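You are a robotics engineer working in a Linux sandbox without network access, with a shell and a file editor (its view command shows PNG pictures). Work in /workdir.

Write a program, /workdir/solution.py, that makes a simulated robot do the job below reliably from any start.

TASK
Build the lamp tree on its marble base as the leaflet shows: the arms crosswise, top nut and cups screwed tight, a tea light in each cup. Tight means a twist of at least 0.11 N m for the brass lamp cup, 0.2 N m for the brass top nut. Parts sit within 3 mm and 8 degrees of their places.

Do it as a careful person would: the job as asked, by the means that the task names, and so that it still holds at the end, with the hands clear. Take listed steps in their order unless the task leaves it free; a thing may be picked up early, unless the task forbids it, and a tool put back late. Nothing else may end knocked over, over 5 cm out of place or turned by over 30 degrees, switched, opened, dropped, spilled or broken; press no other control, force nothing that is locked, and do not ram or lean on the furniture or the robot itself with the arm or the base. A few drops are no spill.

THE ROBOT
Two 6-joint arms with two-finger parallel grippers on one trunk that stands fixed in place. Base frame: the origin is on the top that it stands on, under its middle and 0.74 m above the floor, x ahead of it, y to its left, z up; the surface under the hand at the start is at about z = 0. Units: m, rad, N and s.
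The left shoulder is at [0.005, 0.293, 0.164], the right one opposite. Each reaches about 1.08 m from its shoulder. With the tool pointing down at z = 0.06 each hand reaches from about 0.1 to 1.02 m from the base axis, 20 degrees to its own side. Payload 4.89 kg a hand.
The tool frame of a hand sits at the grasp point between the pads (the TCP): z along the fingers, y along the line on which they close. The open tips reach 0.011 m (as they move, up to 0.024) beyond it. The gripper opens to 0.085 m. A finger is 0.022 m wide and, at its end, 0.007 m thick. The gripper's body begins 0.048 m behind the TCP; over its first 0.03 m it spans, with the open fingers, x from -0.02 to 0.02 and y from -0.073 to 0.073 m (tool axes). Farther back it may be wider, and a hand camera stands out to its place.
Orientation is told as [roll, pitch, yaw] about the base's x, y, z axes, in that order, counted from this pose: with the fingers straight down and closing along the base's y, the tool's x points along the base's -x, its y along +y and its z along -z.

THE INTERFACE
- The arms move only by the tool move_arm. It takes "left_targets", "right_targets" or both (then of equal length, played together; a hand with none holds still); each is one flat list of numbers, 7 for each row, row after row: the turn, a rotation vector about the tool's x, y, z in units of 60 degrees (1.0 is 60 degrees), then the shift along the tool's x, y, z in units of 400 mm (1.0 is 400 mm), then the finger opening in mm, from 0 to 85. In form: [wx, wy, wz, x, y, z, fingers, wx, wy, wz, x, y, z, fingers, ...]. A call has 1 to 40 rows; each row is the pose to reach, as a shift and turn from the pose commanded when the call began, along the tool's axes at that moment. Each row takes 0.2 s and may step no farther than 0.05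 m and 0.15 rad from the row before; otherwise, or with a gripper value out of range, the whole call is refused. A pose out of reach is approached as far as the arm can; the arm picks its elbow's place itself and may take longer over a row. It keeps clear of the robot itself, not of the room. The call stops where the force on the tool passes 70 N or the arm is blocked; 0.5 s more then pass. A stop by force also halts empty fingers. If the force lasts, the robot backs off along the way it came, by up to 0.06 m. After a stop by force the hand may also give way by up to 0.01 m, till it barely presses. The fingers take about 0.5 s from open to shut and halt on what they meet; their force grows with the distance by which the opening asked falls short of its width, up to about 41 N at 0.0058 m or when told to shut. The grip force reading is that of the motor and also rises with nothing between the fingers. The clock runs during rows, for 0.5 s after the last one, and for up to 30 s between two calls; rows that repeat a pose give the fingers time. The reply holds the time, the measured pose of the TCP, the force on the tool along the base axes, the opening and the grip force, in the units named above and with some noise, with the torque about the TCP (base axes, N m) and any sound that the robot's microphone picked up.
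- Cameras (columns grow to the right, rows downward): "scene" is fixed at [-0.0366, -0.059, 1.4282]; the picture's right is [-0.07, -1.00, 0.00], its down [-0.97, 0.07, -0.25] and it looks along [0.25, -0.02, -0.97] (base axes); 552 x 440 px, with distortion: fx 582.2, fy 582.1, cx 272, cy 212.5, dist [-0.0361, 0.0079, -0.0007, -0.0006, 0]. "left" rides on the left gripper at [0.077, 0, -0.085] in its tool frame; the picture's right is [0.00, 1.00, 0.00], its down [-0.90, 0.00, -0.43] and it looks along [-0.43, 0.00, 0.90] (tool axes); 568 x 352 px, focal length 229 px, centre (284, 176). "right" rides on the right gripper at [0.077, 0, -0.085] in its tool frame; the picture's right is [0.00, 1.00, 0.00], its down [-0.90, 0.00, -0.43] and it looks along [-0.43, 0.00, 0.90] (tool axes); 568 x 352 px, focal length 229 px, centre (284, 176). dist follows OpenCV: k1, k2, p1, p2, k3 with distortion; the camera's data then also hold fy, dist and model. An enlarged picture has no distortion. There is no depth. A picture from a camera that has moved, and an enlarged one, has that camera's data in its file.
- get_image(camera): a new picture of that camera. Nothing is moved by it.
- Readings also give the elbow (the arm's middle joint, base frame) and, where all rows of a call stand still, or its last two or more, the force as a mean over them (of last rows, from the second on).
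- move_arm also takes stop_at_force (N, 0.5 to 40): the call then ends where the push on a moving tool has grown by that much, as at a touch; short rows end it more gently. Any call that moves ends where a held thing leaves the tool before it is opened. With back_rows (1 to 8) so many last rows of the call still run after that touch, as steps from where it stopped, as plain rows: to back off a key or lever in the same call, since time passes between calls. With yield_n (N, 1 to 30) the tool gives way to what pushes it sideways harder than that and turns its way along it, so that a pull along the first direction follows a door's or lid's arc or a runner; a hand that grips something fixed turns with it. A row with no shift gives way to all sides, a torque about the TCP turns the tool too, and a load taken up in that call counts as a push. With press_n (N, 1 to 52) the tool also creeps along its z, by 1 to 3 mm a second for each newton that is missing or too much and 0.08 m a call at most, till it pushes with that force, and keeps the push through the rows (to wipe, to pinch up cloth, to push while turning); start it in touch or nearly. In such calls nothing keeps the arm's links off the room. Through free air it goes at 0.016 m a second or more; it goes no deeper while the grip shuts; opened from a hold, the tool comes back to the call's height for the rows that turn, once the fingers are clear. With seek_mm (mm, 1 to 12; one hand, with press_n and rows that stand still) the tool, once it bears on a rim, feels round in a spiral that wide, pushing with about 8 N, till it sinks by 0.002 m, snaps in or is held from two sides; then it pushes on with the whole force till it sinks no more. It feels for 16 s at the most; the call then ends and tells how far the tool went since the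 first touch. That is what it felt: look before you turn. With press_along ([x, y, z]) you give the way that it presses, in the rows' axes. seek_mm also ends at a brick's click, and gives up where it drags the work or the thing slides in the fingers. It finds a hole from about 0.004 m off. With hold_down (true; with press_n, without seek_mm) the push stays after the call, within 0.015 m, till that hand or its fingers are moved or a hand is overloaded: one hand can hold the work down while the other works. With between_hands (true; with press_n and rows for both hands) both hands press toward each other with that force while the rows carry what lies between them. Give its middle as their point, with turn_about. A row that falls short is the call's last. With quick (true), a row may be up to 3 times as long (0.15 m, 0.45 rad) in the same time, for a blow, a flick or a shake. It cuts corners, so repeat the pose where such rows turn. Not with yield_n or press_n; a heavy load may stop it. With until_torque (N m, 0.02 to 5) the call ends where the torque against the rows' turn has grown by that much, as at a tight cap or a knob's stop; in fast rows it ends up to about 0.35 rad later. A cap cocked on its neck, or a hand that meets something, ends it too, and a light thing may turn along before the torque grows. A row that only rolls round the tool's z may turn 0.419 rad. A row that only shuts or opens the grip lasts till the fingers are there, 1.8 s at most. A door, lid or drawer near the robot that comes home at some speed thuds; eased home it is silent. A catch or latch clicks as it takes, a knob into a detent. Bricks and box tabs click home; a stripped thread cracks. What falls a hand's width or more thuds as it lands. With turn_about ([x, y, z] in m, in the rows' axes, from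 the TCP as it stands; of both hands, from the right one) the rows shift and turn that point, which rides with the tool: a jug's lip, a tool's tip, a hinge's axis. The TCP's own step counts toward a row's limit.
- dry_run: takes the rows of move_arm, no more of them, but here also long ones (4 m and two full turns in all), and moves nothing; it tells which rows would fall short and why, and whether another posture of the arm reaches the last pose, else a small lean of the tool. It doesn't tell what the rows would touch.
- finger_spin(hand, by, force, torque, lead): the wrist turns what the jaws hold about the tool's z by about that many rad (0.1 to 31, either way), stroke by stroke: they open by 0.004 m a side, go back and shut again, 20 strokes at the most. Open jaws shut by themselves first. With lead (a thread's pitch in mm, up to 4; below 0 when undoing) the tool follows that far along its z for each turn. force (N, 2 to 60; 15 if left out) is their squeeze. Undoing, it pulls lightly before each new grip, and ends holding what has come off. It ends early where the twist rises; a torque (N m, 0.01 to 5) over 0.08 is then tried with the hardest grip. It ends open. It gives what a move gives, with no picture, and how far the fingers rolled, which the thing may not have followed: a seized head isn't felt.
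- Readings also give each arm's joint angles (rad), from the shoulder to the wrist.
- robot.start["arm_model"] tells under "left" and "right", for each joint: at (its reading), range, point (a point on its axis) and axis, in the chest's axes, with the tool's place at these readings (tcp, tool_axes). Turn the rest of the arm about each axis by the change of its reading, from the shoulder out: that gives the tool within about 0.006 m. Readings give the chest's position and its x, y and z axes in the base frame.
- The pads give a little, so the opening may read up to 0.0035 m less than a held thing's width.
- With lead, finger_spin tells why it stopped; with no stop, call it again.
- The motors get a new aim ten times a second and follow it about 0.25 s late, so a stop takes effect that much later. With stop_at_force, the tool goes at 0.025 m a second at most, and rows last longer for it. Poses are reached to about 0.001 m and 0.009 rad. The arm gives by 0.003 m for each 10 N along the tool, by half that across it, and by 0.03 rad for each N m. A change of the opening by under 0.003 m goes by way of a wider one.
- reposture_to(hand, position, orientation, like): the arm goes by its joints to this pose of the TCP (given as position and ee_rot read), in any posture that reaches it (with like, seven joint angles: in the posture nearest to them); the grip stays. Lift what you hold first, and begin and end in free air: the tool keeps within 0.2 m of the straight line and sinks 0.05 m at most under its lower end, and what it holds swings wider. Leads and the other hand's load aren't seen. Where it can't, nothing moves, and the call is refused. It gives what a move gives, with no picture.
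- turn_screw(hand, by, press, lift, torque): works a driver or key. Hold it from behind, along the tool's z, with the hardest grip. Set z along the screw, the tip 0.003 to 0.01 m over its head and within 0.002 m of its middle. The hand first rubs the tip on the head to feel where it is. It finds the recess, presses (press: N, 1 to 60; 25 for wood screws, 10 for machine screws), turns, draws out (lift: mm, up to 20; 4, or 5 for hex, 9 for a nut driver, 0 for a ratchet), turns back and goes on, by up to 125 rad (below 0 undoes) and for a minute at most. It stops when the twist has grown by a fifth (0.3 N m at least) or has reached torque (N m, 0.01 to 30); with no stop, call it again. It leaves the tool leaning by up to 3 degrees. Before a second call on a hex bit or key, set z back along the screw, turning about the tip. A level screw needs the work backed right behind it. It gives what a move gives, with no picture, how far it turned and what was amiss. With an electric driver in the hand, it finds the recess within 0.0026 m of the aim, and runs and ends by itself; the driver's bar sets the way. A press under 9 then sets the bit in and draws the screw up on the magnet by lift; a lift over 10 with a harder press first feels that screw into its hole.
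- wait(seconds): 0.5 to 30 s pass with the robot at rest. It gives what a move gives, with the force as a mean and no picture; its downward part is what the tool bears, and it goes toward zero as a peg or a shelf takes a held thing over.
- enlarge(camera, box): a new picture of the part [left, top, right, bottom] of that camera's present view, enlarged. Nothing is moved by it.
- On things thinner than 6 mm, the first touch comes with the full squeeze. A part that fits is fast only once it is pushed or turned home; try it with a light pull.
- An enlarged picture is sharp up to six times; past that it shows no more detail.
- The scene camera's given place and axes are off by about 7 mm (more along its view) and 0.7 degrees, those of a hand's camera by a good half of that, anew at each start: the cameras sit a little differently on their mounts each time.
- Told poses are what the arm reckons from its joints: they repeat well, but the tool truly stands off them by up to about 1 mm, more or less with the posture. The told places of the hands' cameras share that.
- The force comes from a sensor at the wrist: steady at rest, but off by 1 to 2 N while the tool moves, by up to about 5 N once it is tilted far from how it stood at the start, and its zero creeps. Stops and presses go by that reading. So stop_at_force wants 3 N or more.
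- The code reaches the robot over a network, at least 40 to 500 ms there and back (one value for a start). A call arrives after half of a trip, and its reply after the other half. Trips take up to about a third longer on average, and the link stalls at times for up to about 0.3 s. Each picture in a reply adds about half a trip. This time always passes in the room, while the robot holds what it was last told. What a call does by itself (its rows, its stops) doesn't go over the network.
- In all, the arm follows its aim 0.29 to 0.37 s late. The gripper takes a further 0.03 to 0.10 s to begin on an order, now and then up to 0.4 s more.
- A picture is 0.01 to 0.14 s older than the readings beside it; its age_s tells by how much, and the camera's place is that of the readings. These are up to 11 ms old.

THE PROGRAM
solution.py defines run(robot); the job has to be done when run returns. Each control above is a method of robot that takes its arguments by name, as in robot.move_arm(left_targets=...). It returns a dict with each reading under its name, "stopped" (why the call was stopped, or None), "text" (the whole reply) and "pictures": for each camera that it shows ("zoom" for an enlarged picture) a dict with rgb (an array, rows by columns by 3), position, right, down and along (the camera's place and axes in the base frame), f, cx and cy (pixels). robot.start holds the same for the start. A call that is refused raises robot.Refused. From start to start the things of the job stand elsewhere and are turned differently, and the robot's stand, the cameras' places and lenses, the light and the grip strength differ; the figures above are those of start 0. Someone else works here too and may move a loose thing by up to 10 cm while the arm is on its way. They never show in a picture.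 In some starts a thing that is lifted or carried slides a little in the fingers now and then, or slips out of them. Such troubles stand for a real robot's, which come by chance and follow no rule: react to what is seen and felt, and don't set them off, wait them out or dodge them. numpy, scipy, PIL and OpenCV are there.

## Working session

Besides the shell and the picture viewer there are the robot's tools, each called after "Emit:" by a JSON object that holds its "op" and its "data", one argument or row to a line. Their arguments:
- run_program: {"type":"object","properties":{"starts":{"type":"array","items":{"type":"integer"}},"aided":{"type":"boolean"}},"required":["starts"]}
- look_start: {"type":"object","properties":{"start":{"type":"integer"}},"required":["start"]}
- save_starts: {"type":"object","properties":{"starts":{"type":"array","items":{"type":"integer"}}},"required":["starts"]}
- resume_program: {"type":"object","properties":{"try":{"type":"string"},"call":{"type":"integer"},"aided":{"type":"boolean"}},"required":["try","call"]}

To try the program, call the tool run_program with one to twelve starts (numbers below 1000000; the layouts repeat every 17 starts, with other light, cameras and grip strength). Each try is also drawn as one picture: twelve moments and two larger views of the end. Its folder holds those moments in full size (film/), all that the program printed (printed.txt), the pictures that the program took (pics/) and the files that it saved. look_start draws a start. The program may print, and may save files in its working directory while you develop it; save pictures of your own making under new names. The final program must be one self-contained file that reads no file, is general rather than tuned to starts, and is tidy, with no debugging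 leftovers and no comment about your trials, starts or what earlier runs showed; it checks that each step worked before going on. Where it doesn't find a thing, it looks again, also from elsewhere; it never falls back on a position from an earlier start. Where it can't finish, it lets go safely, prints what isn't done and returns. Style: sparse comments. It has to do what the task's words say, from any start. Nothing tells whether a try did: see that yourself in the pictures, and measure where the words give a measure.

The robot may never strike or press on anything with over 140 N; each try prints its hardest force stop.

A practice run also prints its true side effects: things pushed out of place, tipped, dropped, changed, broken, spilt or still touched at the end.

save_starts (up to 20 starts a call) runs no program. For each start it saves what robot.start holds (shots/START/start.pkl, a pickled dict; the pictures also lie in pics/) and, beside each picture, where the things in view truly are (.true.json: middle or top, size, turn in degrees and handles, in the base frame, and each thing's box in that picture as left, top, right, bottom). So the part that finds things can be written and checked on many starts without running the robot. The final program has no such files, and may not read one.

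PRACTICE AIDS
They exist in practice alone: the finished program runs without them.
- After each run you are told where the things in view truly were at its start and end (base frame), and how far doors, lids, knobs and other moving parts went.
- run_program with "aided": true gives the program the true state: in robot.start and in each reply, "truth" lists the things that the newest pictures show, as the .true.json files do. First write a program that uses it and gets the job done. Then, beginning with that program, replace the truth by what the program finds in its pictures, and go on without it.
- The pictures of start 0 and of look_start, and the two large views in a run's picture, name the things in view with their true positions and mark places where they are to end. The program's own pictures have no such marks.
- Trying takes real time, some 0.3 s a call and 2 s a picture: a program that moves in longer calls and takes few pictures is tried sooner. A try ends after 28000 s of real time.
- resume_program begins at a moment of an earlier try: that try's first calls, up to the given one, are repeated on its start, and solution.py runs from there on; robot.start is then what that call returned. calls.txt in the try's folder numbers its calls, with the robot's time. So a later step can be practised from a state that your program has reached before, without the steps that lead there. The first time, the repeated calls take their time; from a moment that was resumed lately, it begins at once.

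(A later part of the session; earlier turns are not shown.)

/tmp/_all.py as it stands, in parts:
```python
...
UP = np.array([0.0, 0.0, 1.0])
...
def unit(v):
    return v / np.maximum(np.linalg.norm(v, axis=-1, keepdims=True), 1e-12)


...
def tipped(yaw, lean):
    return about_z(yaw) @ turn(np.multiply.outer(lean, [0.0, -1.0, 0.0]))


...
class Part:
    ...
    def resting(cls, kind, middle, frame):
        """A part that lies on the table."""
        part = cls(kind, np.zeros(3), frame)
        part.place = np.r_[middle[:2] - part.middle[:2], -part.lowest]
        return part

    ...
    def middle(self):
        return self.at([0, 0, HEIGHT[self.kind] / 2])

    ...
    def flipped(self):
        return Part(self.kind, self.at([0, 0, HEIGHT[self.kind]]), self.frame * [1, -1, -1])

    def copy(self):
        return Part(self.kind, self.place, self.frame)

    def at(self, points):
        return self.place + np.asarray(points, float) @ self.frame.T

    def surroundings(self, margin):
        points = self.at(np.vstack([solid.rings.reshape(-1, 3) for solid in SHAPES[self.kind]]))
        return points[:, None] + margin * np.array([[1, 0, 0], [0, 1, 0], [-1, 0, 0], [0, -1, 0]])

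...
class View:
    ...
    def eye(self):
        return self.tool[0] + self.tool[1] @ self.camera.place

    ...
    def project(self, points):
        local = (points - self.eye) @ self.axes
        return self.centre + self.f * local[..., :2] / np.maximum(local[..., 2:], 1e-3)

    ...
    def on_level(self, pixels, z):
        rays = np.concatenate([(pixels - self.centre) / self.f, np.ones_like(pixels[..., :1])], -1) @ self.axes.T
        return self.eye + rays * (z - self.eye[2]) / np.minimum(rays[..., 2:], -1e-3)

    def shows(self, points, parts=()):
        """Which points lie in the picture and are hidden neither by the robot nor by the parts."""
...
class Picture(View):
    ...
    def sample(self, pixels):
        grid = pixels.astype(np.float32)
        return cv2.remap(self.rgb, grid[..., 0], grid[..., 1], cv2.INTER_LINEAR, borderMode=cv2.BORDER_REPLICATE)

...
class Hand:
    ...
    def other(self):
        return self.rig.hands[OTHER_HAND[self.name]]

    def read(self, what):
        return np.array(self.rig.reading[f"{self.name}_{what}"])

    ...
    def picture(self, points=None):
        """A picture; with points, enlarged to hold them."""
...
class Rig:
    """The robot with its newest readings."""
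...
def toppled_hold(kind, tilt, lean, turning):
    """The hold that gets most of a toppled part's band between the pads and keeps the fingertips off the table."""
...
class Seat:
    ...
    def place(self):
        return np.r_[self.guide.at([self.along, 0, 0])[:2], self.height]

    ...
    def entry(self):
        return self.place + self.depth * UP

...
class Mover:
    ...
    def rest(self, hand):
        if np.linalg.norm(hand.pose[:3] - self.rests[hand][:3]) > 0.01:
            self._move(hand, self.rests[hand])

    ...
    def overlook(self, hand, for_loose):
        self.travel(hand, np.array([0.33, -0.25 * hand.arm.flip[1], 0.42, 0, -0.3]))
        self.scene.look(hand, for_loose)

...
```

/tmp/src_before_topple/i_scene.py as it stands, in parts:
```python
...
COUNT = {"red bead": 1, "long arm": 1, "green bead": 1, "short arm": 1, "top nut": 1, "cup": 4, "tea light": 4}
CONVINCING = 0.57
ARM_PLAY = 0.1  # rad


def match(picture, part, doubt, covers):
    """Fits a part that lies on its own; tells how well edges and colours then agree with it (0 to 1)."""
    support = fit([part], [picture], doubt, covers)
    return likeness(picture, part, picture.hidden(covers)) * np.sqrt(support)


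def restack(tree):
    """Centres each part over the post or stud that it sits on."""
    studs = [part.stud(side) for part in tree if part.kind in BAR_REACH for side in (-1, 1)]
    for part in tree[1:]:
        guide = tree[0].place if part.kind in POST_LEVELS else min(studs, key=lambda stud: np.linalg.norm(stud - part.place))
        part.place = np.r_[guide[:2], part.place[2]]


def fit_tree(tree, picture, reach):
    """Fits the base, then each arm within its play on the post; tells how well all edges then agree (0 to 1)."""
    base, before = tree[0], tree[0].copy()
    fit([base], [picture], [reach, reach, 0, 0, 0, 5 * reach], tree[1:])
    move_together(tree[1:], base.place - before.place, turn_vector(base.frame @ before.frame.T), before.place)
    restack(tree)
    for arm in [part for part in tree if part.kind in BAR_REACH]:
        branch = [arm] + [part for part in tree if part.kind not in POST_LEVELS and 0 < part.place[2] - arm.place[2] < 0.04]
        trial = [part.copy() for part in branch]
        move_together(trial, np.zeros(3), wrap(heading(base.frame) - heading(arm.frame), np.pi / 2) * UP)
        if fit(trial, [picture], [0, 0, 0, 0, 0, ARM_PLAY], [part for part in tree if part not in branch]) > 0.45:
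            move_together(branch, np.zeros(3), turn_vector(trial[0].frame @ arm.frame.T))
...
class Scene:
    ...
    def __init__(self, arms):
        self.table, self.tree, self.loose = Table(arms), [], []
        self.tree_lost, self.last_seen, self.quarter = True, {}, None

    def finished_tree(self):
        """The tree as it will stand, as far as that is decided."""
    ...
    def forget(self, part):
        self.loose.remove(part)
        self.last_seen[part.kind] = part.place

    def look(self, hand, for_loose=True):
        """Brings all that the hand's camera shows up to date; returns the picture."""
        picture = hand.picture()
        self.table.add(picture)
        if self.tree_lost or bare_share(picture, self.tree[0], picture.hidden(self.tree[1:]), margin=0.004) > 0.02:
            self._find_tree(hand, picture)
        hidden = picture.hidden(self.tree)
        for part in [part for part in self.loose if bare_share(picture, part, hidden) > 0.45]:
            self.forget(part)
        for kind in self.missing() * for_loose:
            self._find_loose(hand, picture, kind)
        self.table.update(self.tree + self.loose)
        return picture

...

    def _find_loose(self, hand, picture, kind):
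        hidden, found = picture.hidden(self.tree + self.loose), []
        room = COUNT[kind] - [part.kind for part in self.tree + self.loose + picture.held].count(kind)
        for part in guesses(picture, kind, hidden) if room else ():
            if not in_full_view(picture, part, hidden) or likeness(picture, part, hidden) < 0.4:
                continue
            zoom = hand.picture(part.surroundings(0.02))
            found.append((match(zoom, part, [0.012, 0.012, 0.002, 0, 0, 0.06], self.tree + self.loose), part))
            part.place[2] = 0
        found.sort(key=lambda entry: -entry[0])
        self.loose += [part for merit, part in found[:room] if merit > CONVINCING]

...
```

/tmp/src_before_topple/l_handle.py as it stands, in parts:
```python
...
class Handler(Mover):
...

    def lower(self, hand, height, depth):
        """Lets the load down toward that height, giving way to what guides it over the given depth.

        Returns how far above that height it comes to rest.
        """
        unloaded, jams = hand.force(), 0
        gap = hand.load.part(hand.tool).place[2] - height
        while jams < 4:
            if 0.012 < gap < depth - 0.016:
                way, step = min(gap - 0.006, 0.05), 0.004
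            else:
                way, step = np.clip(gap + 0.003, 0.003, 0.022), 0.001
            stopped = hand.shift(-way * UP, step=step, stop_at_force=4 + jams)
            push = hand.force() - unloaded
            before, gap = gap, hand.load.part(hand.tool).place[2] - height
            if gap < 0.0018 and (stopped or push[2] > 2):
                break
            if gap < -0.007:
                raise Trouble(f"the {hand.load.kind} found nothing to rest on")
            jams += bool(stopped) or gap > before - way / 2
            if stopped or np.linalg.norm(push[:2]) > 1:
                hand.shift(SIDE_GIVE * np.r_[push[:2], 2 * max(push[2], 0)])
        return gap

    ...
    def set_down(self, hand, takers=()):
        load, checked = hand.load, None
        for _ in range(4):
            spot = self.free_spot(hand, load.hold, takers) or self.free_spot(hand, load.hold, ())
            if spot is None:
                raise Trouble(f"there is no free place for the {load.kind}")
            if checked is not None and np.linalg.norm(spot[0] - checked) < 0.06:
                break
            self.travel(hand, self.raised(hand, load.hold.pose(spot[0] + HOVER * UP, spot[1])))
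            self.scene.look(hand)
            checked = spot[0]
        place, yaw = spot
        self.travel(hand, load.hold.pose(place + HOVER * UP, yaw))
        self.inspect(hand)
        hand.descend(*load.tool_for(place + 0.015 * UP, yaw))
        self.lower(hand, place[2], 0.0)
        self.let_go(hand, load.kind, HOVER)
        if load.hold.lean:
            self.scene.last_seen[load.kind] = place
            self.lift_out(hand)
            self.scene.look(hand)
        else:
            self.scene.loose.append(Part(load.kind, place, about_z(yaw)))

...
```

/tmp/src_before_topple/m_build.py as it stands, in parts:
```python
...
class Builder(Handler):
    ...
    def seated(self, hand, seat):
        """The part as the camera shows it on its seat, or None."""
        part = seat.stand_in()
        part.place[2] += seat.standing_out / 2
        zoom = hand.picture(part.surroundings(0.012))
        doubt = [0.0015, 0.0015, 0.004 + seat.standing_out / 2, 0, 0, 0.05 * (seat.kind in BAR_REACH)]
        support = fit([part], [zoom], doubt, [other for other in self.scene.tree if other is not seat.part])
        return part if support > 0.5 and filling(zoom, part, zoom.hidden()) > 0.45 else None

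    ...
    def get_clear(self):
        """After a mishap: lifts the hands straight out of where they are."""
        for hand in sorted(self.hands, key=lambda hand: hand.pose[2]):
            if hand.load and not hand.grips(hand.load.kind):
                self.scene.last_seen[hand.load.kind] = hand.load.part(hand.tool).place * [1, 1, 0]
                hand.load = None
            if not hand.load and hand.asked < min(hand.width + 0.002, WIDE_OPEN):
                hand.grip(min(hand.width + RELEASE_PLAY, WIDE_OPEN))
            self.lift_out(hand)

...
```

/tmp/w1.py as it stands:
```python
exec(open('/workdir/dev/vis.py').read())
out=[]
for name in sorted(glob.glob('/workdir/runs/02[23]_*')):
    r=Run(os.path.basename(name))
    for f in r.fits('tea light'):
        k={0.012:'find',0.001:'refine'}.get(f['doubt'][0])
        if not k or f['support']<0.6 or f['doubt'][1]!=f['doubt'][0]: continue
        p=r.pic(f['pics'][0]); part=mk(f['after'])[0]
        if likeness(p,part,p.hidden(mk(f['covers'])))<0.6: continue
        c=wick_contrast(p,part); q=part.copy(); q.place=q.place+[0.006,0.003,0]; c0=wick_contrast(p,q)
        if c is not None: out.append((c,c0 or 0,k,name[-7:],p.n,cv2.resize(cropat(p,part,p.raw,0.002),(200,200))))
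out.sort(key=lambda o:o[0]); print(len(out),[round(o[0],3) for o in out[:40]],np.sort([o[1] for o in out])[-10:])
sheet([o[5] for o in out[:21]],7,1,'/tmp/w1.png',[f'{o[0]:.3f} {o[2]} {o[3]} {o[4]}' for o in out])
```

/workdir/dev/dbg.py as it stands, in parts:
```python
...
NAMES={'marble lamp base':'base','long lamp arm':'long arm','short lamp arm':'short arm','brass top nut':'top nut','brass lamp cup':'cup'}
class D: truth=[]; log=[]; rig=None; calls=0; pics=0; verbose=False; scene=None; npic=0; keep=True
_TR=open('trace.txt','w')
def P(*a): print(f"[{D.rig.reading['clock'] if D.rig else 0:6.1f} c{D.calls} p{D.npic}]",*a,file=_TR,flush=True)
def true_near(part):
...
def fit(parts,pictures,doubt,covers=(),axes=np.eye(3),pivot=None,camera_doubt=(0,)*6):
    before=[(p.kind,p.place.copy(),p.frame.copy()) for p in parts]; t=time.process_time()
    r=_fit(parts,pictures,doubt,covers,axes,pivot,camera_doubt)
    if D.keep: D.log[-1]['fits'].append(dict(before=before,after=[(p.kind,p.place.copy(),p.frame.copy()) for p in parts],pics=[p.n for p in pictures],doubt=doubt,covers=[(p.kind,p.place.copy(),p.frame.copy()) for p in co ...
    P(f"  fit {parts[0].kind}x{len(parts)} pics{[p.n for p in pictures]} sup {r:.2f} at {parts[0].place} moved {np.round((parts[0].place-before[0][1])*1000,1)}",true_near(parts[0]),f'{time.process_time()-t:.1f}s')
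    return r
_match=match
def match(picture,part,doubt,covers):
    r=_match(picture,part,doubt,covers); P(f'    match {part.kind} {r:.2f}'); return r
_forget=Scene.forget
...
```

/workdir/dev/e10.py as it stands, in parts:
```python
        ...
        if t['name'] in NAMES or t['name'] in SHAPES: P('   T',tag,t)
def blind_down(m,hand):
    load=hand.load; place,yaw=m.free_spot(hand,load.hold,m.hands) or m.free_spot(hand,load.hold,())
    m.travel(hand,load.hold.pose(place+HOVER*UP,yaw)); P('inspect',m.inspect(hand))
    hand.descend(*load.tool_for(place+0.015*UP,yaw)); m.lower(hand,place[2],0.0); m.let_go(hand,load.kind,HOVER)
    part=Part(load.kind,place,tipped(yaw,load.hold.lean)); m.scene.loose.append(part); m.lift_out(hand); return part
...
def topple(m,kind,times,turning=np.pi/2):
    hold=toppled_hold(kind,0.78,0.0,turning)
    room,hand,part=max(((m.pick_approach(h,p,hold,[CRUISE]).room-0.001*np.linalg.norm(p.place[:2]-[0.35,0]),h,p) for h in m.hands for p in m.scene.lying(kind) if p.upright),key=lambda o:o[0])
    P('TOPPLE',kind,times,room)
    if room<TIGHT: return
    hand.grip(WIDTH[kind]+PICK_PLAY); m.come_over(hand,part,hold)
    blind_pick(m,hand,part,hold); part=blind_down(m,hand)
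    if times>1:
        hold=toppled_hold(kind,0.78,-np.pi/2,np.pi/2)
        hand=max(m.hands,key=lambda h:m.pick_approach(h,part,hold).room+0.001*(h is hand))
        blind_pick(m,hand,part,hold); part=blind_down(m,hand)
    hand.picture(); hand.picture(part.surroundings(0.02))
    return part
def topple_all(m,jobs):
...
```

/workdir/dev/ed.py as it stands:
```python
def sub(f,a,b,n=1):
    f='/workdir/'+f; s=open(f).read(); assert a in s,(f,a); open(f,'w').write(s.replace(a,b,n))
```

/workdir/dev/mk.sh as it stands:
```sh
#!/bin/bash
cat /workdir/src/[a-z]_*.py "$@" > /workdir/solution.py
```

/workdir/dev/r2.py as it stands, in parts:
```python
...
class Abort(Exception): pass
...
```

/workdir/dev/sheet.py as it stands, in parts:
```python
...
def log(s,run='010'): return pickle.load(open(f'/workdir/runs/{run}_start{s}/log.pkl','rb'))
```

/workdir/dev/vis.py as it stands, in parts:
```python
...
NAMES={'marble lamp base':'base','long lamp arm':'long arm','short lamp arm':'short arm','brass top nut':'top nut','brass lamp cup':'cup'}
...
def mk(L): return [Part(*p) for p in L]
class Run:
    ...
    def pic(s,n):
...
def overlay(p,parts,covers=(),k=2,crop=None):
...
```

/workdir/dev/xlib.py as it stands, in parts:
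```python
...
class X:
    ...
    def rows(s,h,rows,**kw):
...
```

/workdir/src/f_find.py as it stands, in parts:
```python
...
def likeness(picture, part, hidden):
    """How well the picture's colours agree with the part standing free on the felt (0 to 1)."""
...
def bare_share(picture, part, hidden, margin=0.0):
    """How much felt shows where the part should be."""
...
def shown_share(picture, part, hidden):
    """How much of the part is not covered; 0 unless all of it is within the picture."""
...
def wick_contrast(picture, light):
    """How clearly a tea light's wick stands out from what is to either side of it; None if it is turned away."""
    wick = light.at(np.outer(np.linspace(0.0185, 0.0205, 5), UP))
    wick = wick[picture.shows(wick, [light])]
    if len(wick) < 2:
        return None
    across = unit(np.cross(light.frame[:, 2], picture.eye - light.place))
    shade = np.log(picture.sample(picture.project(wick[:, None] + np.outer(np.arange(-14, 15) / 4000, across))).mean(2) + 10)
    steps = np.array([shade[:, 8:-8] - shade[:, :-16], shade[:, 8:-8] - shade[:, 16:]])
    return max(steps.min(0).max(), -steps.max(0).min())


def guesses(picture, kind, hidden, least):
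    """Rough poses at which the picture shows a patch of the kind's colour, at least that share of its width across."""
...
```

```bash
cd /workdir && cat > /tmp/p2.py <<'E'
exec(open('/workdir/dev/ed.py').read())
sub('src/f_find.py','''    wick = light.at(np.outer(np.linspace(0.0185, 0.0205, 5), UP))
    wick = wick[picture.shows(wick, [light])]
    if len(wick) < 2:
        return None
    across = unit(np.cross(light.frame[:, 2], picture.eye - light.place))
    shade = np.log(picture.sample(picture.project(wick[:, None] + np.outer(np.arange(-14, 15) / 4000, across))).mean(2) + 10)
''','''    axis = light.frame[:, 2]
    across = unit(np.cross(axis, picture.eye - light.place))
    wick = np.array([light.place + height * axis + off * np.cross(axis, across)
                     for height, off in product(np.linspace(0.0185, 0.0205, 5), (-0.0008, 0, 0.0008))])
    wick = wick[picture.shows(wick, [light])]
    if len(wick) < 5:
        return None
    shade = np.log(picture.sample(picture.project(wick[:, None] + np.outer(np.arange(-14, 15) / 4000, across))).mean(2) + 10)
''')
sub('src/i_scene.py','''ARM_PLAY = 0.1  # rad


def match(picture, part, doubt, covers):
    """Fits a part that lies on its own; tells how well edges and colours then agree with it (0 to 1)."""
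    support = fit([part], [picture], doubt, covers)
    return likeness(picture, part, picture.hidden(covers)) * np.sqrt(support)
''','''ARM_PLAY = 0.1  # rad
FAINTEST_WICK = 0.055
# How far a part leans once it has fallen over; a cup on its side rolls upright again.
FALLEN = {"red bead": (1.19, np.pi / 2), "green bead": (1.45,), "top nut": (1.78,), "cup": (np.pi,), "tea light": (np.pi / 2,)}


def match(picture, part, reach, covers):
    """Fits a part that lies on the table; tells how well edges and colours then agree with it (0 to 1)."""
    fit([part], [picture], [reach, reach, 0.003, 0, 0, 0.06 if part.upright else 0.35], covers, pivot=part.middle)
    part.place = picture.eye + (part.place - picture.eye) * picture.eye[2] / (picture.eye[2] - part.lowest)
    part.place[2] -= part.lowest
    support = fit([part], [picture], [0.001, 0.001, 0, 0, 0, 0.01], covers)
    return likeness(picture, part, picture.hidden(covers)) * np.sqrt(support)


def match_any_way(picture, part, reach, covers):
    """The same for a part that may have fallen over."""
    frames = [part.frame if part.upright else np.eye(3)]
    for lean in FALLEN.get(part.kind, ()):
        frames += list(tipped(np.arange(12 if lean < np.pi else 1) * np.pi / 6, lean))
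    trials = [Part.resting(part.kind, part.middle, frame) for frame in frames]
    merits = [match(picture, trial, reach + 0.006, covers) for trial in trials]
    best = trials[np.argmax(merits)]
    if part.kind == "tea light":
        best = max(best, best.flipped(), key=lambda light: wick_contrast(picture, light) or FAINTEST_WICK)
    part.place, part.frame = best.place, best.frame
    return max(merits)
''')
sub('src/i_scene.py','''        self.tree_lost, self.last_seen, self.quarter = True, {}, None
''','''        self.tree_lost, self.last_seen, self.quarter = True, {}, None
        self.upset = False
''')
sub('src/i_scene.py','if bare_share(picture, part, hidden) > 0.45]','if bare_share(picture, part, hidden) > 0.75]')
s=open('/workdir/src/i_scene.py').read()
s=s[:s.index('    def _find_loose')]+'''    def _match(self, picture, part, reach):
        others = [other for other in self.tree + self.loose if other is not part]
        return (match_any_way if self.upset else match)(picture, part, reach, others)

    def _find_loose(self, hand, picture, kind):
        hidden, found = picture.hidden(self.tree + self.loose), []
        room = COUNT[kind] - [part.kind for part in self.tree + self.loose + picture.held].count(kind)
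        least_size, least_likeness = (0.35, 0.2) if self.upset else (0.6, 0.4)
        for part in guesses(picture, kind, hidden, least_size) if room else ():
            if shown_share(picture, part, hidden) > 0.8 and likeness(picture, part, hidden) > least_likeness:
                found.append((self._match(hand.picture(part.surroundings(0.025)), part, 0.012), part))
        for merit, part in sorted(found, key=lambda entry: -entry[0]):
            if room and merit > CONVINCING and all(np.linalg.norm(part.middle - other.middle) > 0.015 for other in self.loose):
                self.loose.append(part)
                room -= 1

    def refine(self, hand, part):
        """Measures a loose part from close by, unless the tree hides it; forgets it if it isn't there."""
        zoom = hand.picture(part.surroundings(0.014))
        hidden = zoom.hidden(self.tree)
        if shown_share(zoom, part, hidden) < 0.35 and bare_share(zoom, part, hidden) < 0.2:
            return True
        if self._match(zoom, part, 0.008) < CONVINCING:
            self.forget(part)
        return part in self.loose
'''
open('/workdir/src/i_scene.py','w').write(s)
sub('dev/dbg.py','''def match(picture,part,doubt,covers):
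    r=_match(picture,part,doubt,covers); P(f'    match {part.kind} {r:.2f}'); return r''','''def match(picture,part,reach,covers):
    q=D.quiet; D.quiet=True; g=(part.kind,part.place.copy(),part.frame.copy()); r=_match(picture,part,reach,covers); D.quiet=q
    if not q: P(f'    match {part.kind} pic {picture.n} {r:.2f} at {part.place}',true_near(part)); note(picture,g,reach,covers,part,r)
    return r
def note(picture,g,reach,covers,part,r):
    if D.keep: D.log[-1].setdefault('matches',[]).append(dict(before=g,reach=reach,covers=[(p.kind,p.place.copy(),p.frame.copy()) for p in covers],after=(part.kind,part.place.copy(),part.frame.copy()),merit=r))
_maw=match_any_way
def match_any_way(picture,part,reach,covers):
    D.quiet=True; t=time.process_time(); g=(part.kind,part.place.copy(),part.frame.copy()); r=_maw(picture,part,reach,covers); D.quiet=False
    P(f'    any way {part.kind} pic {picture.n} {r:.2f} at {part.middle} lean {np.degrees(part.lean):.0f}',true_near(part),f'{time.process_time()-t:.1f}s'); note(picture,g,reach,covers,part,r); return r''')
sub('dev/dbg.py','keep=True','keep=True; quiet=False')
sub('dev/dbg.py','''    if D.keep: D.log[-1]['fits']''','''    if D.quiet: return r
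    if D.keep: D.log[-1]['fits']''')
E
python /tmp/p2.py && sed -i "s/f\['support'\]<0.6/f['support']<0.45/" /tmp/w1.py && python /tmp/w1.py
cat > /tmp/t3.py <<'E'
exec(open('/workdir/dev/vis.py').read())
ims=[];lab=[]
def tr(e): return [(NAMES.get(t['name'],t['name']),np.array(t['centre']),t['tilt']) for t in e['truth'] if NAMES.get(t['name'],t['name']) in FALLEN]
s,mark={'0':(0,73),'5':(5,71),'8':(8,60)}[sys.argv[1]]
r=Run(f'025_start{s}'); wide=None; rg=np.random.default_rng(0)
for n in r.E:
    if n<=mark: continue
    p=r.pic(n)
    if not p.zoom: wide=p; continue
    c=p.on_level(p.size/2.,0.015); T=tr(wide.e)+tr(p.e)
    if not T: continue
    kind,cen,tilt=min(T,key=lambda t:np.linalg.norm(t[1]-c))
    if np.linalg.norm(cen-c)>0.04: continue
    others=[Part(k,[*c2[:2],0]) for k,c2,t in T if t==0 and np.linalg.norm(c2-cen)>0.02]+mk(wide.e['tree'])
    hid=wide.hidden(others)
    G=[g for g in guesses(wide,kind,hid,0.35) if np.linalg.norm((g.place-cen)[:2])<0.03]
    info=[(round(shown_share(wide,g,hid),2),round(likeness(wide,g,hid),2),np.round((g.place-cen)[:2]*1000)) for g in G]
    g=G[0] if G else Part(kind,[*cen[:2]+rg.uniform(-.008,.008,2),0]); t=time.time()
    up=match(p,g.copy(),0.012,others); m=match_any_way(p,g,0.012,others)
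    w=[wick_contrast(p,x) for x in (g,g.flipped())] if kind=='tea light' else ''
    print(s,n,kind,tilt,f'up {up:.2f} any {m:.2f} lean {np.degrees(g.lean):.0f} err',np.round((g.middle-cen)*1000,1),w,info,f'{time.time()-t:.1f}s')
    im=overlay(p,[g],others,1); h,w=im.shape[:2]; ims.append(cv2.resize(im[:,(w-h)//2:(w+h)//2],(200,200),interpolation=cv2.INTER_AREA)); lab.append(f'{s}:{n}')
pickle.dump((ims,lab),open(f'/tmp/t3_{s}.pkl','wb'))
E
export OMP_NUM_THREADS=1; (python /tmp/t3.py 0 > /tmp/a0.txt & python /tmp/t3.py 5 >/tmp/a5.txt; python /tmp/t3.py 8 > /tmp/a8.txt; wait); cat /tmp/a[058].txt | sed 's/np.float[0-9]*//g;s/array//g'
```

```text
158 [np.float32(0.148), np.float32(0.17), np.float32(0.175), np.float32(0.178), np.float32(0.181), np.float32(0.197), np.float32(0.199), np.float32(0.202), np.float32(0.216), np.float32(0.22), np.float32(0.224), np.float32(0.226), np.float32(0.226), np.float32(0.226), np.float32(0.227), np.float32(0.229), np.float32(0.233), np.float32(0.239), np.float32(0.242), np.float32(0.243), np.float32(0.247), np.float32(0.253), np.float32(0.26), np.float32(0.261), np.float32(0.266), np.float32(0.267), np.float32(0.267), np.float32(0.269), np.float32(0.273), np.float32(0.274), np.float32(0.274), np.float32(0.281), np.float32(0.285), np.float32(0.285), np.float32(0.286), np.float32(0.288), np.float32(0.289), np.float32(0.289), np.float32(0.29), np.float32(0.293)] [0.0193 0.0194 0.0197 0.0199 0.0208 0.0208 0.0224 0.0277 0.0289 0.0297]
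0 75 cup 0 up 0.88 any 0.87 lean 0 err [-0.9 -1.  -0.5]  [((1.0), (0.85), ([-1.,  1.]))] 0.5s
0 76 green bead 97 up 0.27 any 0.79 lean 83 err [-0.1  0.1  0. ]  [((1.0), (0.6), ([-8., 14.])), ((1.0), (0.32), ([  6., -17.]))] 2.8s
0 77 top nut 102 up 0.39 any 0.81 lean 102 err [-0.1 -1.3  0.3]  [((1.0), (0.76), ([13.,  3.]))] 2.1s
0 79 green bead 97 up 0.34 any 0.74 lean 83 err [-0.8  0.3  0. ]  [((1.0), (0.58), ([-9., 15.])), ((1.0), (0.38), ([  5., -17.]))] 2.7s
0 80 top nut 102 up 0.37 any 0.85 lean 102 err [-0.8 -1.   0.3]  [((1.0), (0.71), ([14.,  3.])), ((1.0), (0.35), ([-12.,  -7.]))] 2.3s
0 82 top nut 102 up 0.26 any 0.72 lean 102 err [-0.2 -0.3  0.3]  [((1.0), (0.55), ([-3.,  0.])), ((1.0), (0.57), ([17., -3.]))] 2.3s
0 84 tea light 180 up 0.66 any 0.66 lean 180 err [-1.  -0.1 -0.1] [None, (0.018816471)] [((1.0), (0.86), ([-2.,  1.]))] 2.4s
0 85 tea light 90 up 0.23 any 0.81 lean 90 err [ 0.4 -0.4  0.1] [(0.442873), (0.058318138)] [((1.0), (0.51), ([ 3., -0.]))] 2.6s
0 86 cup 0 up 0.86 any 0.86 lean 0 err [-0.1 -1.2 -0.5]  [((1.0), (0.9), ([-1., -2.]))] 0.6s
0 87 cup 0 up 0.87 any 0.87 lean 0 err [-0.2 -0.4 -0.5]  [((1.0), (0.92), ([-0., -1.]))] 0.6s
0 89 tea light 180 up 0.70 any 0.70 lean 180 err [-1.1  1.2 -0. ] [None, (0.023116112)] [((1.0), (0.91), ([-2.,  1.]))] 2.5s
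0 90 tea light 90 up 0.25 any 0.74 lean 90 err [0.1 0.1 0.1] [None, (0.04654455)] [((1.0), (0.54), ([ 0., -5.]))] 2.5s
0 91 cup 0 up 0.86 any 0.86 lean 0 err [-0.7 -0.3 -0.5]  [((1.0), (0.89), ([-1., -2.]))] 0.7s
0 92 red bead 68 up 0.53 any 0.86 lean 68 err [-0.6  0.  -0.3]  [((1.0), (0.83), ([-5.,  4.]))] 6.2s
0 93 green bead 97 up 0.34 any 0.71 lean 83 err [0.3 0.  0. ]  [((1.0), (0.51), ([  6., -16.]))] 2.9s
0 94 top nut 102 up 0.44 any 0.81 lean 102 err [ 0.1 -1.6  0.3]  [((1.0), (0.68), ([13., -1.]))] 2.3s
0 95 cup 0 up 0.88 any 0.88 lean 0 err [-0.8  0.4 -0.5]  [((1.0), (0.9), ([ 1., -0.]))] 0.6s
5 73 tea light 90 up 0.26 any 0.77 lean 90 err [ 1. -0.  0.] [None, (0.008556843)] [((0.82), (0.46), ([ 8., -1.]))] 2.1s
5 74 red bead 68 up 0.55 any 0.86 lean 68 err [ 1.  -0.6 -0.3]  [((1.0), (0.55), ([ 9., -3.]))] 4.6s
5 75 green bead 83 up 0.28 any 0.72 lean 83 err [1.1 0.6 0. ]  [((1.0), (0.49), ([-0., 17.])), ((1.0), (0.32), ([ -9., -15.]))] 2.6s
5 76 top nut 102 up 0.27 any 0.76 lean 102 err [ 1.2 -0.5  0.3]  [((1.0), (0.69), ([-11.,  -3.]))] 1.6s
5 78 tea light 90 up 0.25 any 0.80 lean 90 err [ 0.7 -0.9  0. ] [None, (0.008669376)] [((0.84), (0.46), ([ 7., -3.]))] 2.1s
5 79 red bead 68 up 0.56 any 0.85 lean 68 err [ 0.7 -1.  -0.3]  [((1.0), (0.47), ([10., -0.]))] 5.2s
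5 80 green bead 83 up 0.25 any 0.68 lean 83 err [ 0.8 -0.1  0. ]  [((1.0), (0.46), ([-0., 18.]))] 2.9s
5 81 top nut 102 up 0.31 any 0.84 lean 102 err [ 0.8 -1.2  0.3]  [((1.0), (0.66), ([-11.,  -7.]))] 2.4s
5 83 red bead 68 up 0.48 any 0.90 lean 68 err [ 1.1  0.1 -0.3]  [((1.0), (0.71), ([10., -2.]))] 5.7s
5 84 top nut 102 up 0.35 any 0.81 lean 102 err [ 1.4 -0.2  0.3]  [((1.0), (0.72), ([-10.,  -2.]))] 2.6s
5 86 tea light 180 up 0.72 any 0.72 lean 180 err [ 0.8  1.9 -0.1] [None, (0.023857117)] [((1.0), (0.85), ([-0.,  4.]))] 2.3s
5 87 tea light 90 up 0.30 any 0.81 lean 90 err [-0.9  0.6  0.1] [(0.29563618), None] [((0.96), (0.6), ([-0.,  4.]))] 2.2s
5 88 cup 0 up 0.89 any 0.89 lean 0 err [ 0.   1.3 -0.5]  [((1.0), (0.9), ([0., 1.]))] 0.5s
5 89 green bead 83 up 0.36 any 0.73 lean 83 err [-0.8  1.9  0. ]  [((1.0), (0.44), ([ -3., -13.])), ((1.0), (0.28), ([ 5., 21.]))] 2.7s
5 91 tea light 90 up 0.33 any 0.86 lean 90 err [-0.4 -0.2  0.1] [(0.9578731), (0.028742313)] [((0.86), (0.61), ([-3., -2.]))] 2.3s
5 92 cup 0 up 0.88 any 0.89 lean 0 err [ 0.3  0.6 -0.5]  [((1.0), (0.9), ([-0., -1.]))] 0.5s
5 93 red bead 68 up 0.51 any 0.90 lean 68 err [-0.9 -0.  -0.3]  [((1.0), (0.74), ([ 7., -1.]))] 5.1s
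5 94 green bead 83 up 0.33 any 0.72 lean 83 err [-0.3  0.8  0. ]  [((1.0), (0.53), ([ -7., -15.]))] 2.7s
8 62 red bead 68 up 0.50 any 0.90 lean 68 err [ 0.5  0.5 -0.3]  [((1.0), (0.66), ([8., 0.]))] 5.6s
8 63 green bead 97 up 0.25 any 0.80 lean 83 err [-0.   1.2  0. ]  [((0.86), (0.59), ([-15.,  -1.]))] 3.0s
8 65 red bead 68 up 0.53 any 0.90 lean 68 err [-0.1 -0.2 -0.3]  [((1.0), (0.59), ([9., 1.]))] 4.5s
8 66 green bead 97 up 0.34 any 0.84 lean 83 err [-0.5  0.7  0. ]  [((1.0), (0.5), ([-15.,  -5.])), ((1.0), (0.34), ([17.,  2.]))] 2.3s
8 68 red bead 68 up 0.51 any 0.91 lean 68 err [ 0.2 -0.4 -0.3]  [((1.0), (0.76), ([9., 1.]))] 5.0s
8 69 green bead 97 up 0.28 any 0.79 lean 83 err [0.1 0.4 0. ]  [((1.0), (0.49), ([-12.,  -3.])), ((1.0), (0.54), ([16.,  4.]))] 2.9s
8 71 tea light 90 up 0.23 any 0.78 lean 90 err [-0.3  0.9  0.1] [(0.56910014), (0.024701595)] [((1.0), (0.47), ([2., 2.]))] 2.4s
8 72 cup 0 up 0.89 any 0.89 lean 0 err [ 0.2  0.  -0.5]  [((1.0), (0.9), ([-1.,  0.]))] 0.6s
8 73 cup 0 up 0.86 any 0.87 lean 0 err [-0.3  0.1 -0.5]  [((0.96), (0.89), ([-1., -1.]))] 0.5s
8 75 tea light 90 up 0.27 any 0.79 lean 90 err [-0.5  1.3  0.1] [None, (0.03929639)] [((1.0), (0.51), ([ 1., -1.]))] 2.4s
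8 76 cup 0 up 0.90 any 0.91 lean 0 err [-0.5  0.3 -0.5]  [((1.0), (0.92), ([0., 0.]))] 0.7s
8 77 cup 0 up 0.90 any 0.90 lean 0 err [-1.2  0.5 -0.5]  [((1.0), (0.91), ([-1.,  0.]))] 0.5s
8 79 tea light 90 up 0.17 any 0.85 lean 90 err [-0.3  0.9  0.1] [(0.7007499), (0.13390589)] [((1.0), (0.58), ([-2., -4.]))] 2.5s
8 80 cup 0 up 0.88 any 0.88 lean 0 err [-0.3  0.2 -0.5]  [((1.0), (0.91), ([1., 0.]))] 0.6s
8 81 red bead 68 up 0.47 any 0.89 lean 68 err [ 0.9  0.5 -0.3]  [((1.0), (0.71), ([10., -3.]))] 5.2s
8 82 green bead 97 up 0.25 any 0.76 lean 83 err [ 1.3 -0.5  0. ]  [((1.0), (0.37), ([-14., -14.])), ((1.0), (0.36), ([ 18., -11.]))] 2.7s
8 83 cup 0 up 0.87 any 0.87 lean 0 err [-0.8  0.3 -0.5]  [((1.0), (0.89), ([-1.,  2.]))] 0.5s
```

```bash
cd /workdir && sed -i 's/FAINTEST_WICK = 0.055/FAINTEST_WICK = 0.08/' src/i_scene.py && cat > /tmp/t4.py <<'E'
exec(open('/workdir/dev/vis.py').read())
rg=np.random.default_rng(0)
for name in sys.argv[1:]:
    r=Run(name); rows=[]; alltruth=[]
    for n,e in r.E.items():
        if e['truth']: alltruth=e['truth']+[t for t in alltruth if all(np.linalg.norm(np.subtract(t['centre'],u['centre']))>0.02 for u in e['truth'])]
        for f in e['fits']:
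            k={(0.012,0.002):'find',(0.008,0.004):'refine'}.get((f['doubt'][0],f['doubt'][2]))
            kind=f['before'][0][0]
            if not k or kind not in FALLEN: continue
            g=mk(f['before'])[0]
            T=[t for t in alltruth if NAMES.get(t['name'],t['name'])==kind and np.linalg.norm(t['centre']-g.middle)<0.03]
            if k=='find' and rg.random()>(0.5 if T else 0.35): continue
            if k=='refine' and T and not T[0]['tilt'] and rg.random()>0.5: continue
            p=r.pic(n); cov=mk(f['covers']); up=match(p,g.copy(),0.012,cov); m=match_any_way(p,g,0.012,cov)
            tilt=T[0]['tilt'] if T else None
            rows.append((kind,k,tilt,up,m,round(np.degrees(g.lean)),n,np.round(g.middle[:2],2)))
    good=[x for x in rows if x[2] is not None and abs(x[2]-x[5])<10]
    print(name,len(good),'good; least',[(x[0],x[1],round(x[4],2),x[6]) for x in sorted(good,key=lambda x:x[4])[:4]])
    print('   wrong',[(x[0],x[1],x[2],round(x[3],2),round(x[4],2),x[5],x[6]) for x in rows if x[2] is not None and abs(x[2]-x[5])>=10])
    print('   toppled',[(x[0],x[1],x[2],round(x[3],2),round(x[4],2),x[5],x[6]) for x in rows if x[2]][:8])
    print('   false',[(x[0],round(x[3],2),round(x[4],2),x[5],x[6],x[7]) for x in sorted([x for x in rows if x[2] is None],key=lambda x:-x[4])[:5]],flush=True)
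E
export OMP_NUM_THREADS=1; (python /tmp/t4.py 023_start21 023_start22 023_start23 023_start25 023_start20 > /tmp/a0.txt 2>&1 & python /tmp/t4.py 023_start30 023_start31 023_start32 023_start33 023_start26 023_start27 >/tmp/a5.txt 2>&1; wait); cat /tmp/a[05].txt | sed 's/np.float[0-9]*//g;s/array//g'
```

```text
023_start21 15 good; least [('top nut', 'find', (0.69), 122), ('top nut', 'find', (0.71), 148), ('top nut', 'find', (0.72), 193), ('top nut', 'find', (0.73), 117)]
   wrong [('tea light', 'find', 0, (0.7), (0.75), 90, 26)]
   toppled [('top nut', 'find', 102, (0.3), (0.82), 102, 98), ('top nut', 'find', 102, (0.33), (0.78), 102, 107), ('top nut', 'find', 102, (0.3), (0.75), 102, 115), ('top nut', 'find', 102, (0.37), (0.73), 102, 117), ('top nut', 'find', 102, (0.28), (0.69), 102, 122), ('top nut', 'find', 102, (0.34), (0.76), 102, 133), ('top nut', 'find', 102, (0.29), (0.81), 102, 140), ('top nut', 'find', 102, (0.32), (0.82), 102, 146)]
   false [('top nut', (0.31), (0.47), 102, 203, ([0.26, 0.6 ])), ('top nut', (0.34), (0.45), 102, 155, ([0.25, 0.52])), ('top nut', (0.32), (0.45), 102, 143, ([0.25, 0.6 ])), ('top nut', (0.34), (0.44), 102, 128, ([0.25, 0.45])), ('top nut', (0.35), (0.44), 102, 154, ([0.25, 0.45]))]
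023_start22 15 good; least [('green bead', 'find', (0.69), 14), ('tea light', 'find', (0.7), 29), ('tea light', 'find', (0.71), 27), ('red bead', 'refine', (0.83), 36)]
   wrong []
   toppled []
   false [('top nut', (0.42), (0.42), 102, 17, ([0.26, 0.61]))]
023_start23 10 good; least [('tea light', 'find', (0.71), 26), ('tea light', 'find', (0.74), 21), ('cup', 'refine', (0.87), 72), ('top nut', 'find', (0.87), 17)]
   wrong []
   toppled []
   false [('top nut', (0.42), (0.47), 102, 16, ([0.2, 0.6]))]
023_start25 11 good; least [('green bead', 'refine', (0.58), 78), ('tea light', 'find', (0.7), 23), ('red bead', 'find', (0.85), 11), ('cup', 'refine', (0.86), 104)]
   wrong [('tea light', 'find', 0, (0.69), (0.72), 90, 18)]
   toppled []
   false []
023_start20 8 good; least [('cup', 'refine', (0.0), 91), ('tea light', 'find', (0.67), 20), ('red bead', 'find', (0.8), 24), ('cup', 'find', (0.84), 16)]
   wrong []
   toppled []
   false [('cup', (0.23), (0.27), 180, 199, ([0.25, 0.47])), ('cup', (0.21), (0.27), 180, 152, ([0.26, 0.54])), ('cup', (0.21), (0.26), 180, 106, ([0.25, 0.53])), ('cup', (0.23), (0.26), 180, 225, ([0.26, 0.61])), ('cup', (0.23), (0.26), 180, 116, ([0.26, 0.47]))]
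023_start30 11 good; least [('green bead', 'find', (0.64), 13), ('tea light', 'find', (0.7), 25), ('tea light', 'find', (0.7), 31), ('green bead', 'refine', (0.72), 50)]
   wrong []
   toppled [('cup', 'refine', 180, (0.58), (0.88), 180, 111), ('cup', 'refine', 180, (0.57), (0.89), 180, 112)]
   false [('top nut', (0.45), (0.46), 0, 16, ([0.26, 0.59])), ('top nut', (0.35), (0.45), 102, 17, ([0.25, 0.53]))]
023_start31 15 good; least [('tea light', 'find', (0.73), 27), ('green bead', 'refine', (0.74), 52), ('green bead', 'find', (0.8), 36), ('top nut', 'find', (0.85), 20)]
   wrong [('tea light', 'find', 0, (0.73), (0.73), 90, 25)]
   toppled []
   false [('top nut', (0.35), (0.38), 102, 19, ([0.25, 0.48])), ('red bead', (0.29), (0.27), 0, 14, ([0.33, 0.53]))]
023_start32 8 good; least [('tea light', 'find', (0.77), 25), ('red bead', 'find', (0.84), 11), ('top nut', 'find', (0.86), 19), ('red bead', 'refine', (0.87), 34)]
   wrong []
   toppled []
   false [('top nut', (0.45), (0.45), 102, 16, ([0.25, 0.6 ])), ('red bead', (0.29), (0.29), 0, 13, ([0.33, 0.58]))]
023_start33 14 good; least [('tea light', 'find', (0.69), 28), ('cup', 'refine', (0.74), 78), ('red bead', 'find', (0.78), 11), ('cup', 'refine', (0.82), 69)]
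   wrong [('tea light', 'find', 0, (0.71), (0.76), 90, 22)]
   toppled []
   false []
023_start26 15 good; least [('tea light', 'find', (0.69), 24), ('green bead', 'refine', (0.69), 55), ('red bead', 'find', (0.74), 11), ('cup', 'refine', (0.81), 77)]
   wrong [('tea light', 'find', 0, (0.7), (0.77), 90, 29)]
   toppled []
   false [('top nut', (0.36), (0.37), 102, 14, ([0.26, 0.52])), ('tea light', (0.04), (0.04), 180, 28, ([0.33, 0.45]))]
023_start27 11 good; least [('green bead', 'find', (0.6), 13), ('green bead', 'refine', (0.72), 45), ('cup', 'refine', (0.83), 87), ('cup', 'refine', (0.83), 79)]
   wrong []
   toppled []
   false []
```

```bash
cd /workdir && cat > /tmp/t5.py <<'E'
exec(open('/workdir/dev/vis.py').read())
rows=[]
for name in sys.argv[2:]:
    r=Run(name); alltruth=[]
    for n,e in r.E.items():
        if e['truth']: alltruth=e['truth']+[t for t in alltruth if all(np.linalg.norm(np.subtract(t['centre'],u['centre']))>0.02 for u in e['truth'])]
        for f in e['fits']:
            k={(0.012,0.002):'find',(0.008,0.004):'refine'}.get((f['doubt'][0],f['doubt'][2]))
            kind=f['before'][0][0]
            if not k: continue
            g=mk(f['before'])[0]
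            T=[t for t in alltruth if NAMES.get(t['name'],t['name'])==kind and np.linalg.norm(t['centre']-g.middle)<0.02]
            p=r.pic(n); cov=mk(f['covers']); m=match(p,g,0.012,cov); l=likeness(p,g,p.hidden(cov))
            rows.append((kind,k,T[0]['tilt'] if T else None,l,(m/max(l,1e-6))**2,name[-7:],n,shown_share(p,g,p.hidden(cov))))
pickle.dump(rows,open(sys.argv[1],'wb'))
E
export OMP_NUM_THREADS=1; cd runs; (python /tmp/t5.py /tmp/r1.pkl 022_* 023_start2[0-3] & python /tmp/t5.py /tmp/r2.pkl 023_start2[5-8] 023_start3*; wait); cd ..; python - <<'E'
import pickle,numpy as np
R=pickle.load(open('/tmp/r1.pkl','rb'))+pickle.load(open('/tmp/r2.pkl','rb'))
for kind in sorted({r[0] for r in R}):
    T=sorted([r for r in R if r[0]==kind and r[2]==0],key=lambda r:r[3]*r[4]); F=sorted([r for r in R if r[0]==kind and r[2]!=0],key=lambda r:-r[3]*r[4])
    f=lambda r:f'{r[3]:.2f}/{r[4]:.2f}={np.sqrt(r[3]*r[4]):.2f}{r[1][0]}'+(f'(t{r[2]})' if r[2] else '')+(f'[{r[5]}:{r[6]} sh{r[7]:.2f}]' if (r[2]==0)!=(r[3]*r[4]>0.36) else '')
    print(kind,len(T),*map(f,T[:7])); print('      false',len(F),*map(f,F[:6]))
E
```

```text
cup 169 0.00/0.00=0.00r[start20:91 sh0.21] 0.88/0.71=0.79r 0.91/0.72=0.81r 0.90/0.75=0.82r 0.90/0.76=0.83r 0.94/0.73=0.83r 0.93/0.76=0.84r
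      false 100 0.83/0.48=0.63r(t180)[start30:111 sh1.00] 0.86/0.45=0.62r(t180)[start30:112 sh1.00] 0.94/0.40=0.61f(t180)[start30:109 sh1.00] 0.66/0.51=0.58f 0.97/0.30=0.54f(t180) 0.51/0.33=0.41f
green bead 42 0.73/0.67=0.70f 0.83/0.60=0.71f 0.88/0.61=0.74f 0.88/0.63=0.74f 0.60/0.95=0.75r 0.88/0.66=0.76f 0.73/0.83=0.78r
      false 0
long arm 40 0.98/0.56=0.74f 0.99/0.60=0.77f 0.99/0.60=0.77f 0.99/0.65=0.80f 0.99/0.67=0.81f 0.98/0.68=0.82f 0.99/0.68=0.82f
      false 0
red bead 36 0.92/0.66=0.78f 0.93/0.68=0.79f 0.93/0.69=0.80f 0.94/0.70=0.81f 0.92/0.75=0.83f 0.93/0.80=0.86f 0.93/0.80=0.86f
      false 13 0.57/0.32=0.43f 0.58/0.31=0.42f 0.54/0.29=0.40f 0.58/0.27=0.40f 0.57/0.26=0.39f 0.55/0.27=0.39f
short arm 39 0.99/0.55=0.74f 0.98/0.59=0.76f 0.99/0.61=0.78f 0.99/0.70=0.83f 0.99/0.70=0.83r 0.99/0.70=0.83f 0.99/0.72=0.85f
      false 3 0.11/0.38=0.21f 0.09/0.34=0.17f 0.08/0.21=0.13f
tea light 158 1.00/0.38=0.61f 0.99/0.40=0.63f 1.00/0.41=0.64f 0.99/0.45=0.67f 0.99/0.46=0.67f 0.99/0.48=0.69f 0.99/0.49=0.70f
      false 20 0.58/0.26=0.39f 0.44/0.26=0.33f 0.45/0.23=0.32f 0.43/0.16=0.26f 0.23/0.29=0.26f 0.27/0.24=0.25f
top nut 40 0.89/0.75=0.82f 0.94/0.73=0.83f 0.92/0.80=0.86f 0.90/0.84=0.87f 0.93/0.85=0.89f 0.90/0.88=0.89f 0.96/0.85=0.90f
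      false 126 0.71/0.40=0.54f 0.71/0.40=0.53f 0.86/0.33=0.53f 0.70/0.39=0.52f 0.72/0.38=0.52f 0.69/0.39=0.52f
```

```bash
cd /workdir && cat > /tmp/p3.py <<'E'
exec(open('/workdir/dev/ed.py').read())
sub('src/i_scene.py','    return likeness(picture, part, picture.hidden(covers)) * np.sqrt(support)\n\n\ndef match_any','    return likeness(picture, part, picture.hidden(covers)) ** 0.75 * np.sqrt(support)\n\n\ndef match_any')
sub('src/i_scene.py','''    best = trials[np.argmax(merits)]
''','''    merit, best = max(zip(merits, trials), key=lambda entry: entry[0] + 0.15 * entry[1].upright)
''')
sub('src/i_scene.py','    return max(merits)\n','    return merit\n')
sub('src/l_handle.py','''    def lower(self, hand, height, depth):
        """Lets the load down toward that height, giving way to what guides it over the given depth.

        Returns how far above that height it comes to rest.
        """''','''    def lower(self, hand, height, depth=0.0, beyond=0.007):
        """Lets the load down toward that height, or a little beyond, giving way to what guides it over the given depth.

        Returns how far above that height it comes to rest.
        """''')
sub('src/l_handle.py','if gap < -0.007:','if gap < -beyond:')
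sub('src/l_handle.py','self.lower(hand, place[2], 0.0)','self.lower(hand, place[2], beyond=0.03)')
sub('src/m_build.py','''        doubt = [0.0015, 0.0015, 0.004 + seat''','''        play = 0.004 if seat.part else 0.002
        doubt = [play, play, 0.004 + seat''')
sub('src/m_build.py','''        """After a mishap: lifts the hands straight out of where they are."""
''','''        """After a mishap: lifts the hands straight out of where they are."""
        self.scene.upset = True
''')
sub('dev/e10.py','m.lower(hand,place[2],0.0)','m.lower(hand,place[2])')
sub('dev/e10.py','hold=toppled_hold(kind,0.78,0.0,turning)','hold=toppled_hold(kind,0.78 if turning<2 else 1.0,0.0,turning)')
E
python /tmp/p3.py && python - <<'E'
s=open('/workdir/dev/e10.py').read()
s=s[s.index('def blind_down'):s.index('JOBS=')]
s+='''
JOBS=[('tea light',2),('tea light',1),('cup',1,2.15),('red bead',1),('green bead',1),('top nut',1)]
_sv=Builder.survey
def sv(m):
    _sv(m)
    if m.scene.upset: return
    for p in topple_all(m,JOBS): m.scene.forget(p)
    m.scene.upset=True; P('MARK')
    for h in m.hands: m.overlook(h,True)
Builder.survey=sv
_mv2=_mv
def mv(s,a):
    if s.reading['clock']>5000: raise Abort()
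    return _mv2(s,a)
Rig.move=mv
'''
open('/workdir/dev/e11.py','w').write(s)
E
rm -f /tmp/m[12].txt; dev/mockall.sh
```

```text
0 None [0.24 0.04] ok cpu19 calls401 t698 0.0005 cup cup tea l 4.7 3.9 1.6 2.1 2.1 [0]
1 None [ 0.3  -0.02] ok cpu34 calls423 t738 0.0005 cup cup cup tea l tea l 4.7 4.7 2.6 2.1 2.1 [0]
2 None [0.32 0.1 ] ok cpu49 calls436 t759 0.0005 top n cup cup tea l tea l tea l 4.7 4.7 2.6 2.1 2.1 [0]
3 None [ 0.37 -0.01] ok cpu26 calls390 t672 0.0005 cup tea l tea l 4.7 4.7 3.1 2.1 2.1 [0]
4 None [ 0.18 -0.04] ok cpu35 calls413 t720 0.0005 cup tea l tea l tea l 4.7 0.5 4.7 2.1 2.1 [0]
5 None [0.28 0.03] ok cpu20 calls372 t658 0.0005 cup tea l 4.7 3.9 2.6 2.1 2.1 [0]
6 None [0.35 0.05] ok cpu27 calls383 t674 0.0005 cup tea l 4.7 4.7 3.9 2.1 2.1 [0]
7 None [ 0.26 -0.06] ok cpu35 calls425 t755 0.0005 cup cup cup tea l tea l 4.7 4.7 2.6 2.1 2.1 [0]
8 None [ 0.28 -0.02] ok cpu29 calls386 t665 0.0005 top n tea l tea l 4.7 4.7 2.1 2.1 2.1 [0]
9 None [ 0.22 -0.02] ok cpu29 calls369 t655 0.0005 cup tea l 4.7 2.6 3.9 2.1 2.1 [0]
10 None [0.24 0.01] ok cpu27 calls407 t723 0.0005 short cup tea l tea l 4.7 2.6 4.7 2.1 2.1 [0]
11 None [0.25 0.01] ok cpu31 calls412 t723 0.0005 top n cup cup tea l 4.7 3.1 3.9 2.1 2.1 [0]
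12 None [ 0.29 -0.29] ok cpu49 calls496 t875 0.0005 cup cup tea l tea l cup cup tea l 4.7 2.6 4.7 2.1 2.1 [0]
13 None [0.27 0.03] ok cpu23 calls370 t656 0.0005 tea l tea l 4.7 4.7 3.9 2.1 2.1 [0]
14 None [ 0.32 -0.06] ok cpu26 calls388 t680 0.0005 cup cup tea l 4.7 3.9 3.1 2.1 2.1 [0]
15 None [0.26 0.09] ok cpu31 calls414 t726 0.0005 cup cup cup tea l 4.7 3.9 4.7 2.1 2.1 [0]
16 None [ 0.41 -0.03] ok cpu36 calls402 t696 0.0005 cup tea l tea l tea l 4.7 4.7 2.1 2.1 2.1 [0]
```

```bash
cd /workdir && dev/mk.sh dev/dbg.py dev/r2.py dev/e11.py; python -c "import ast;ast.parse(open('solution.py').read())"
```

```text
(no output)
```

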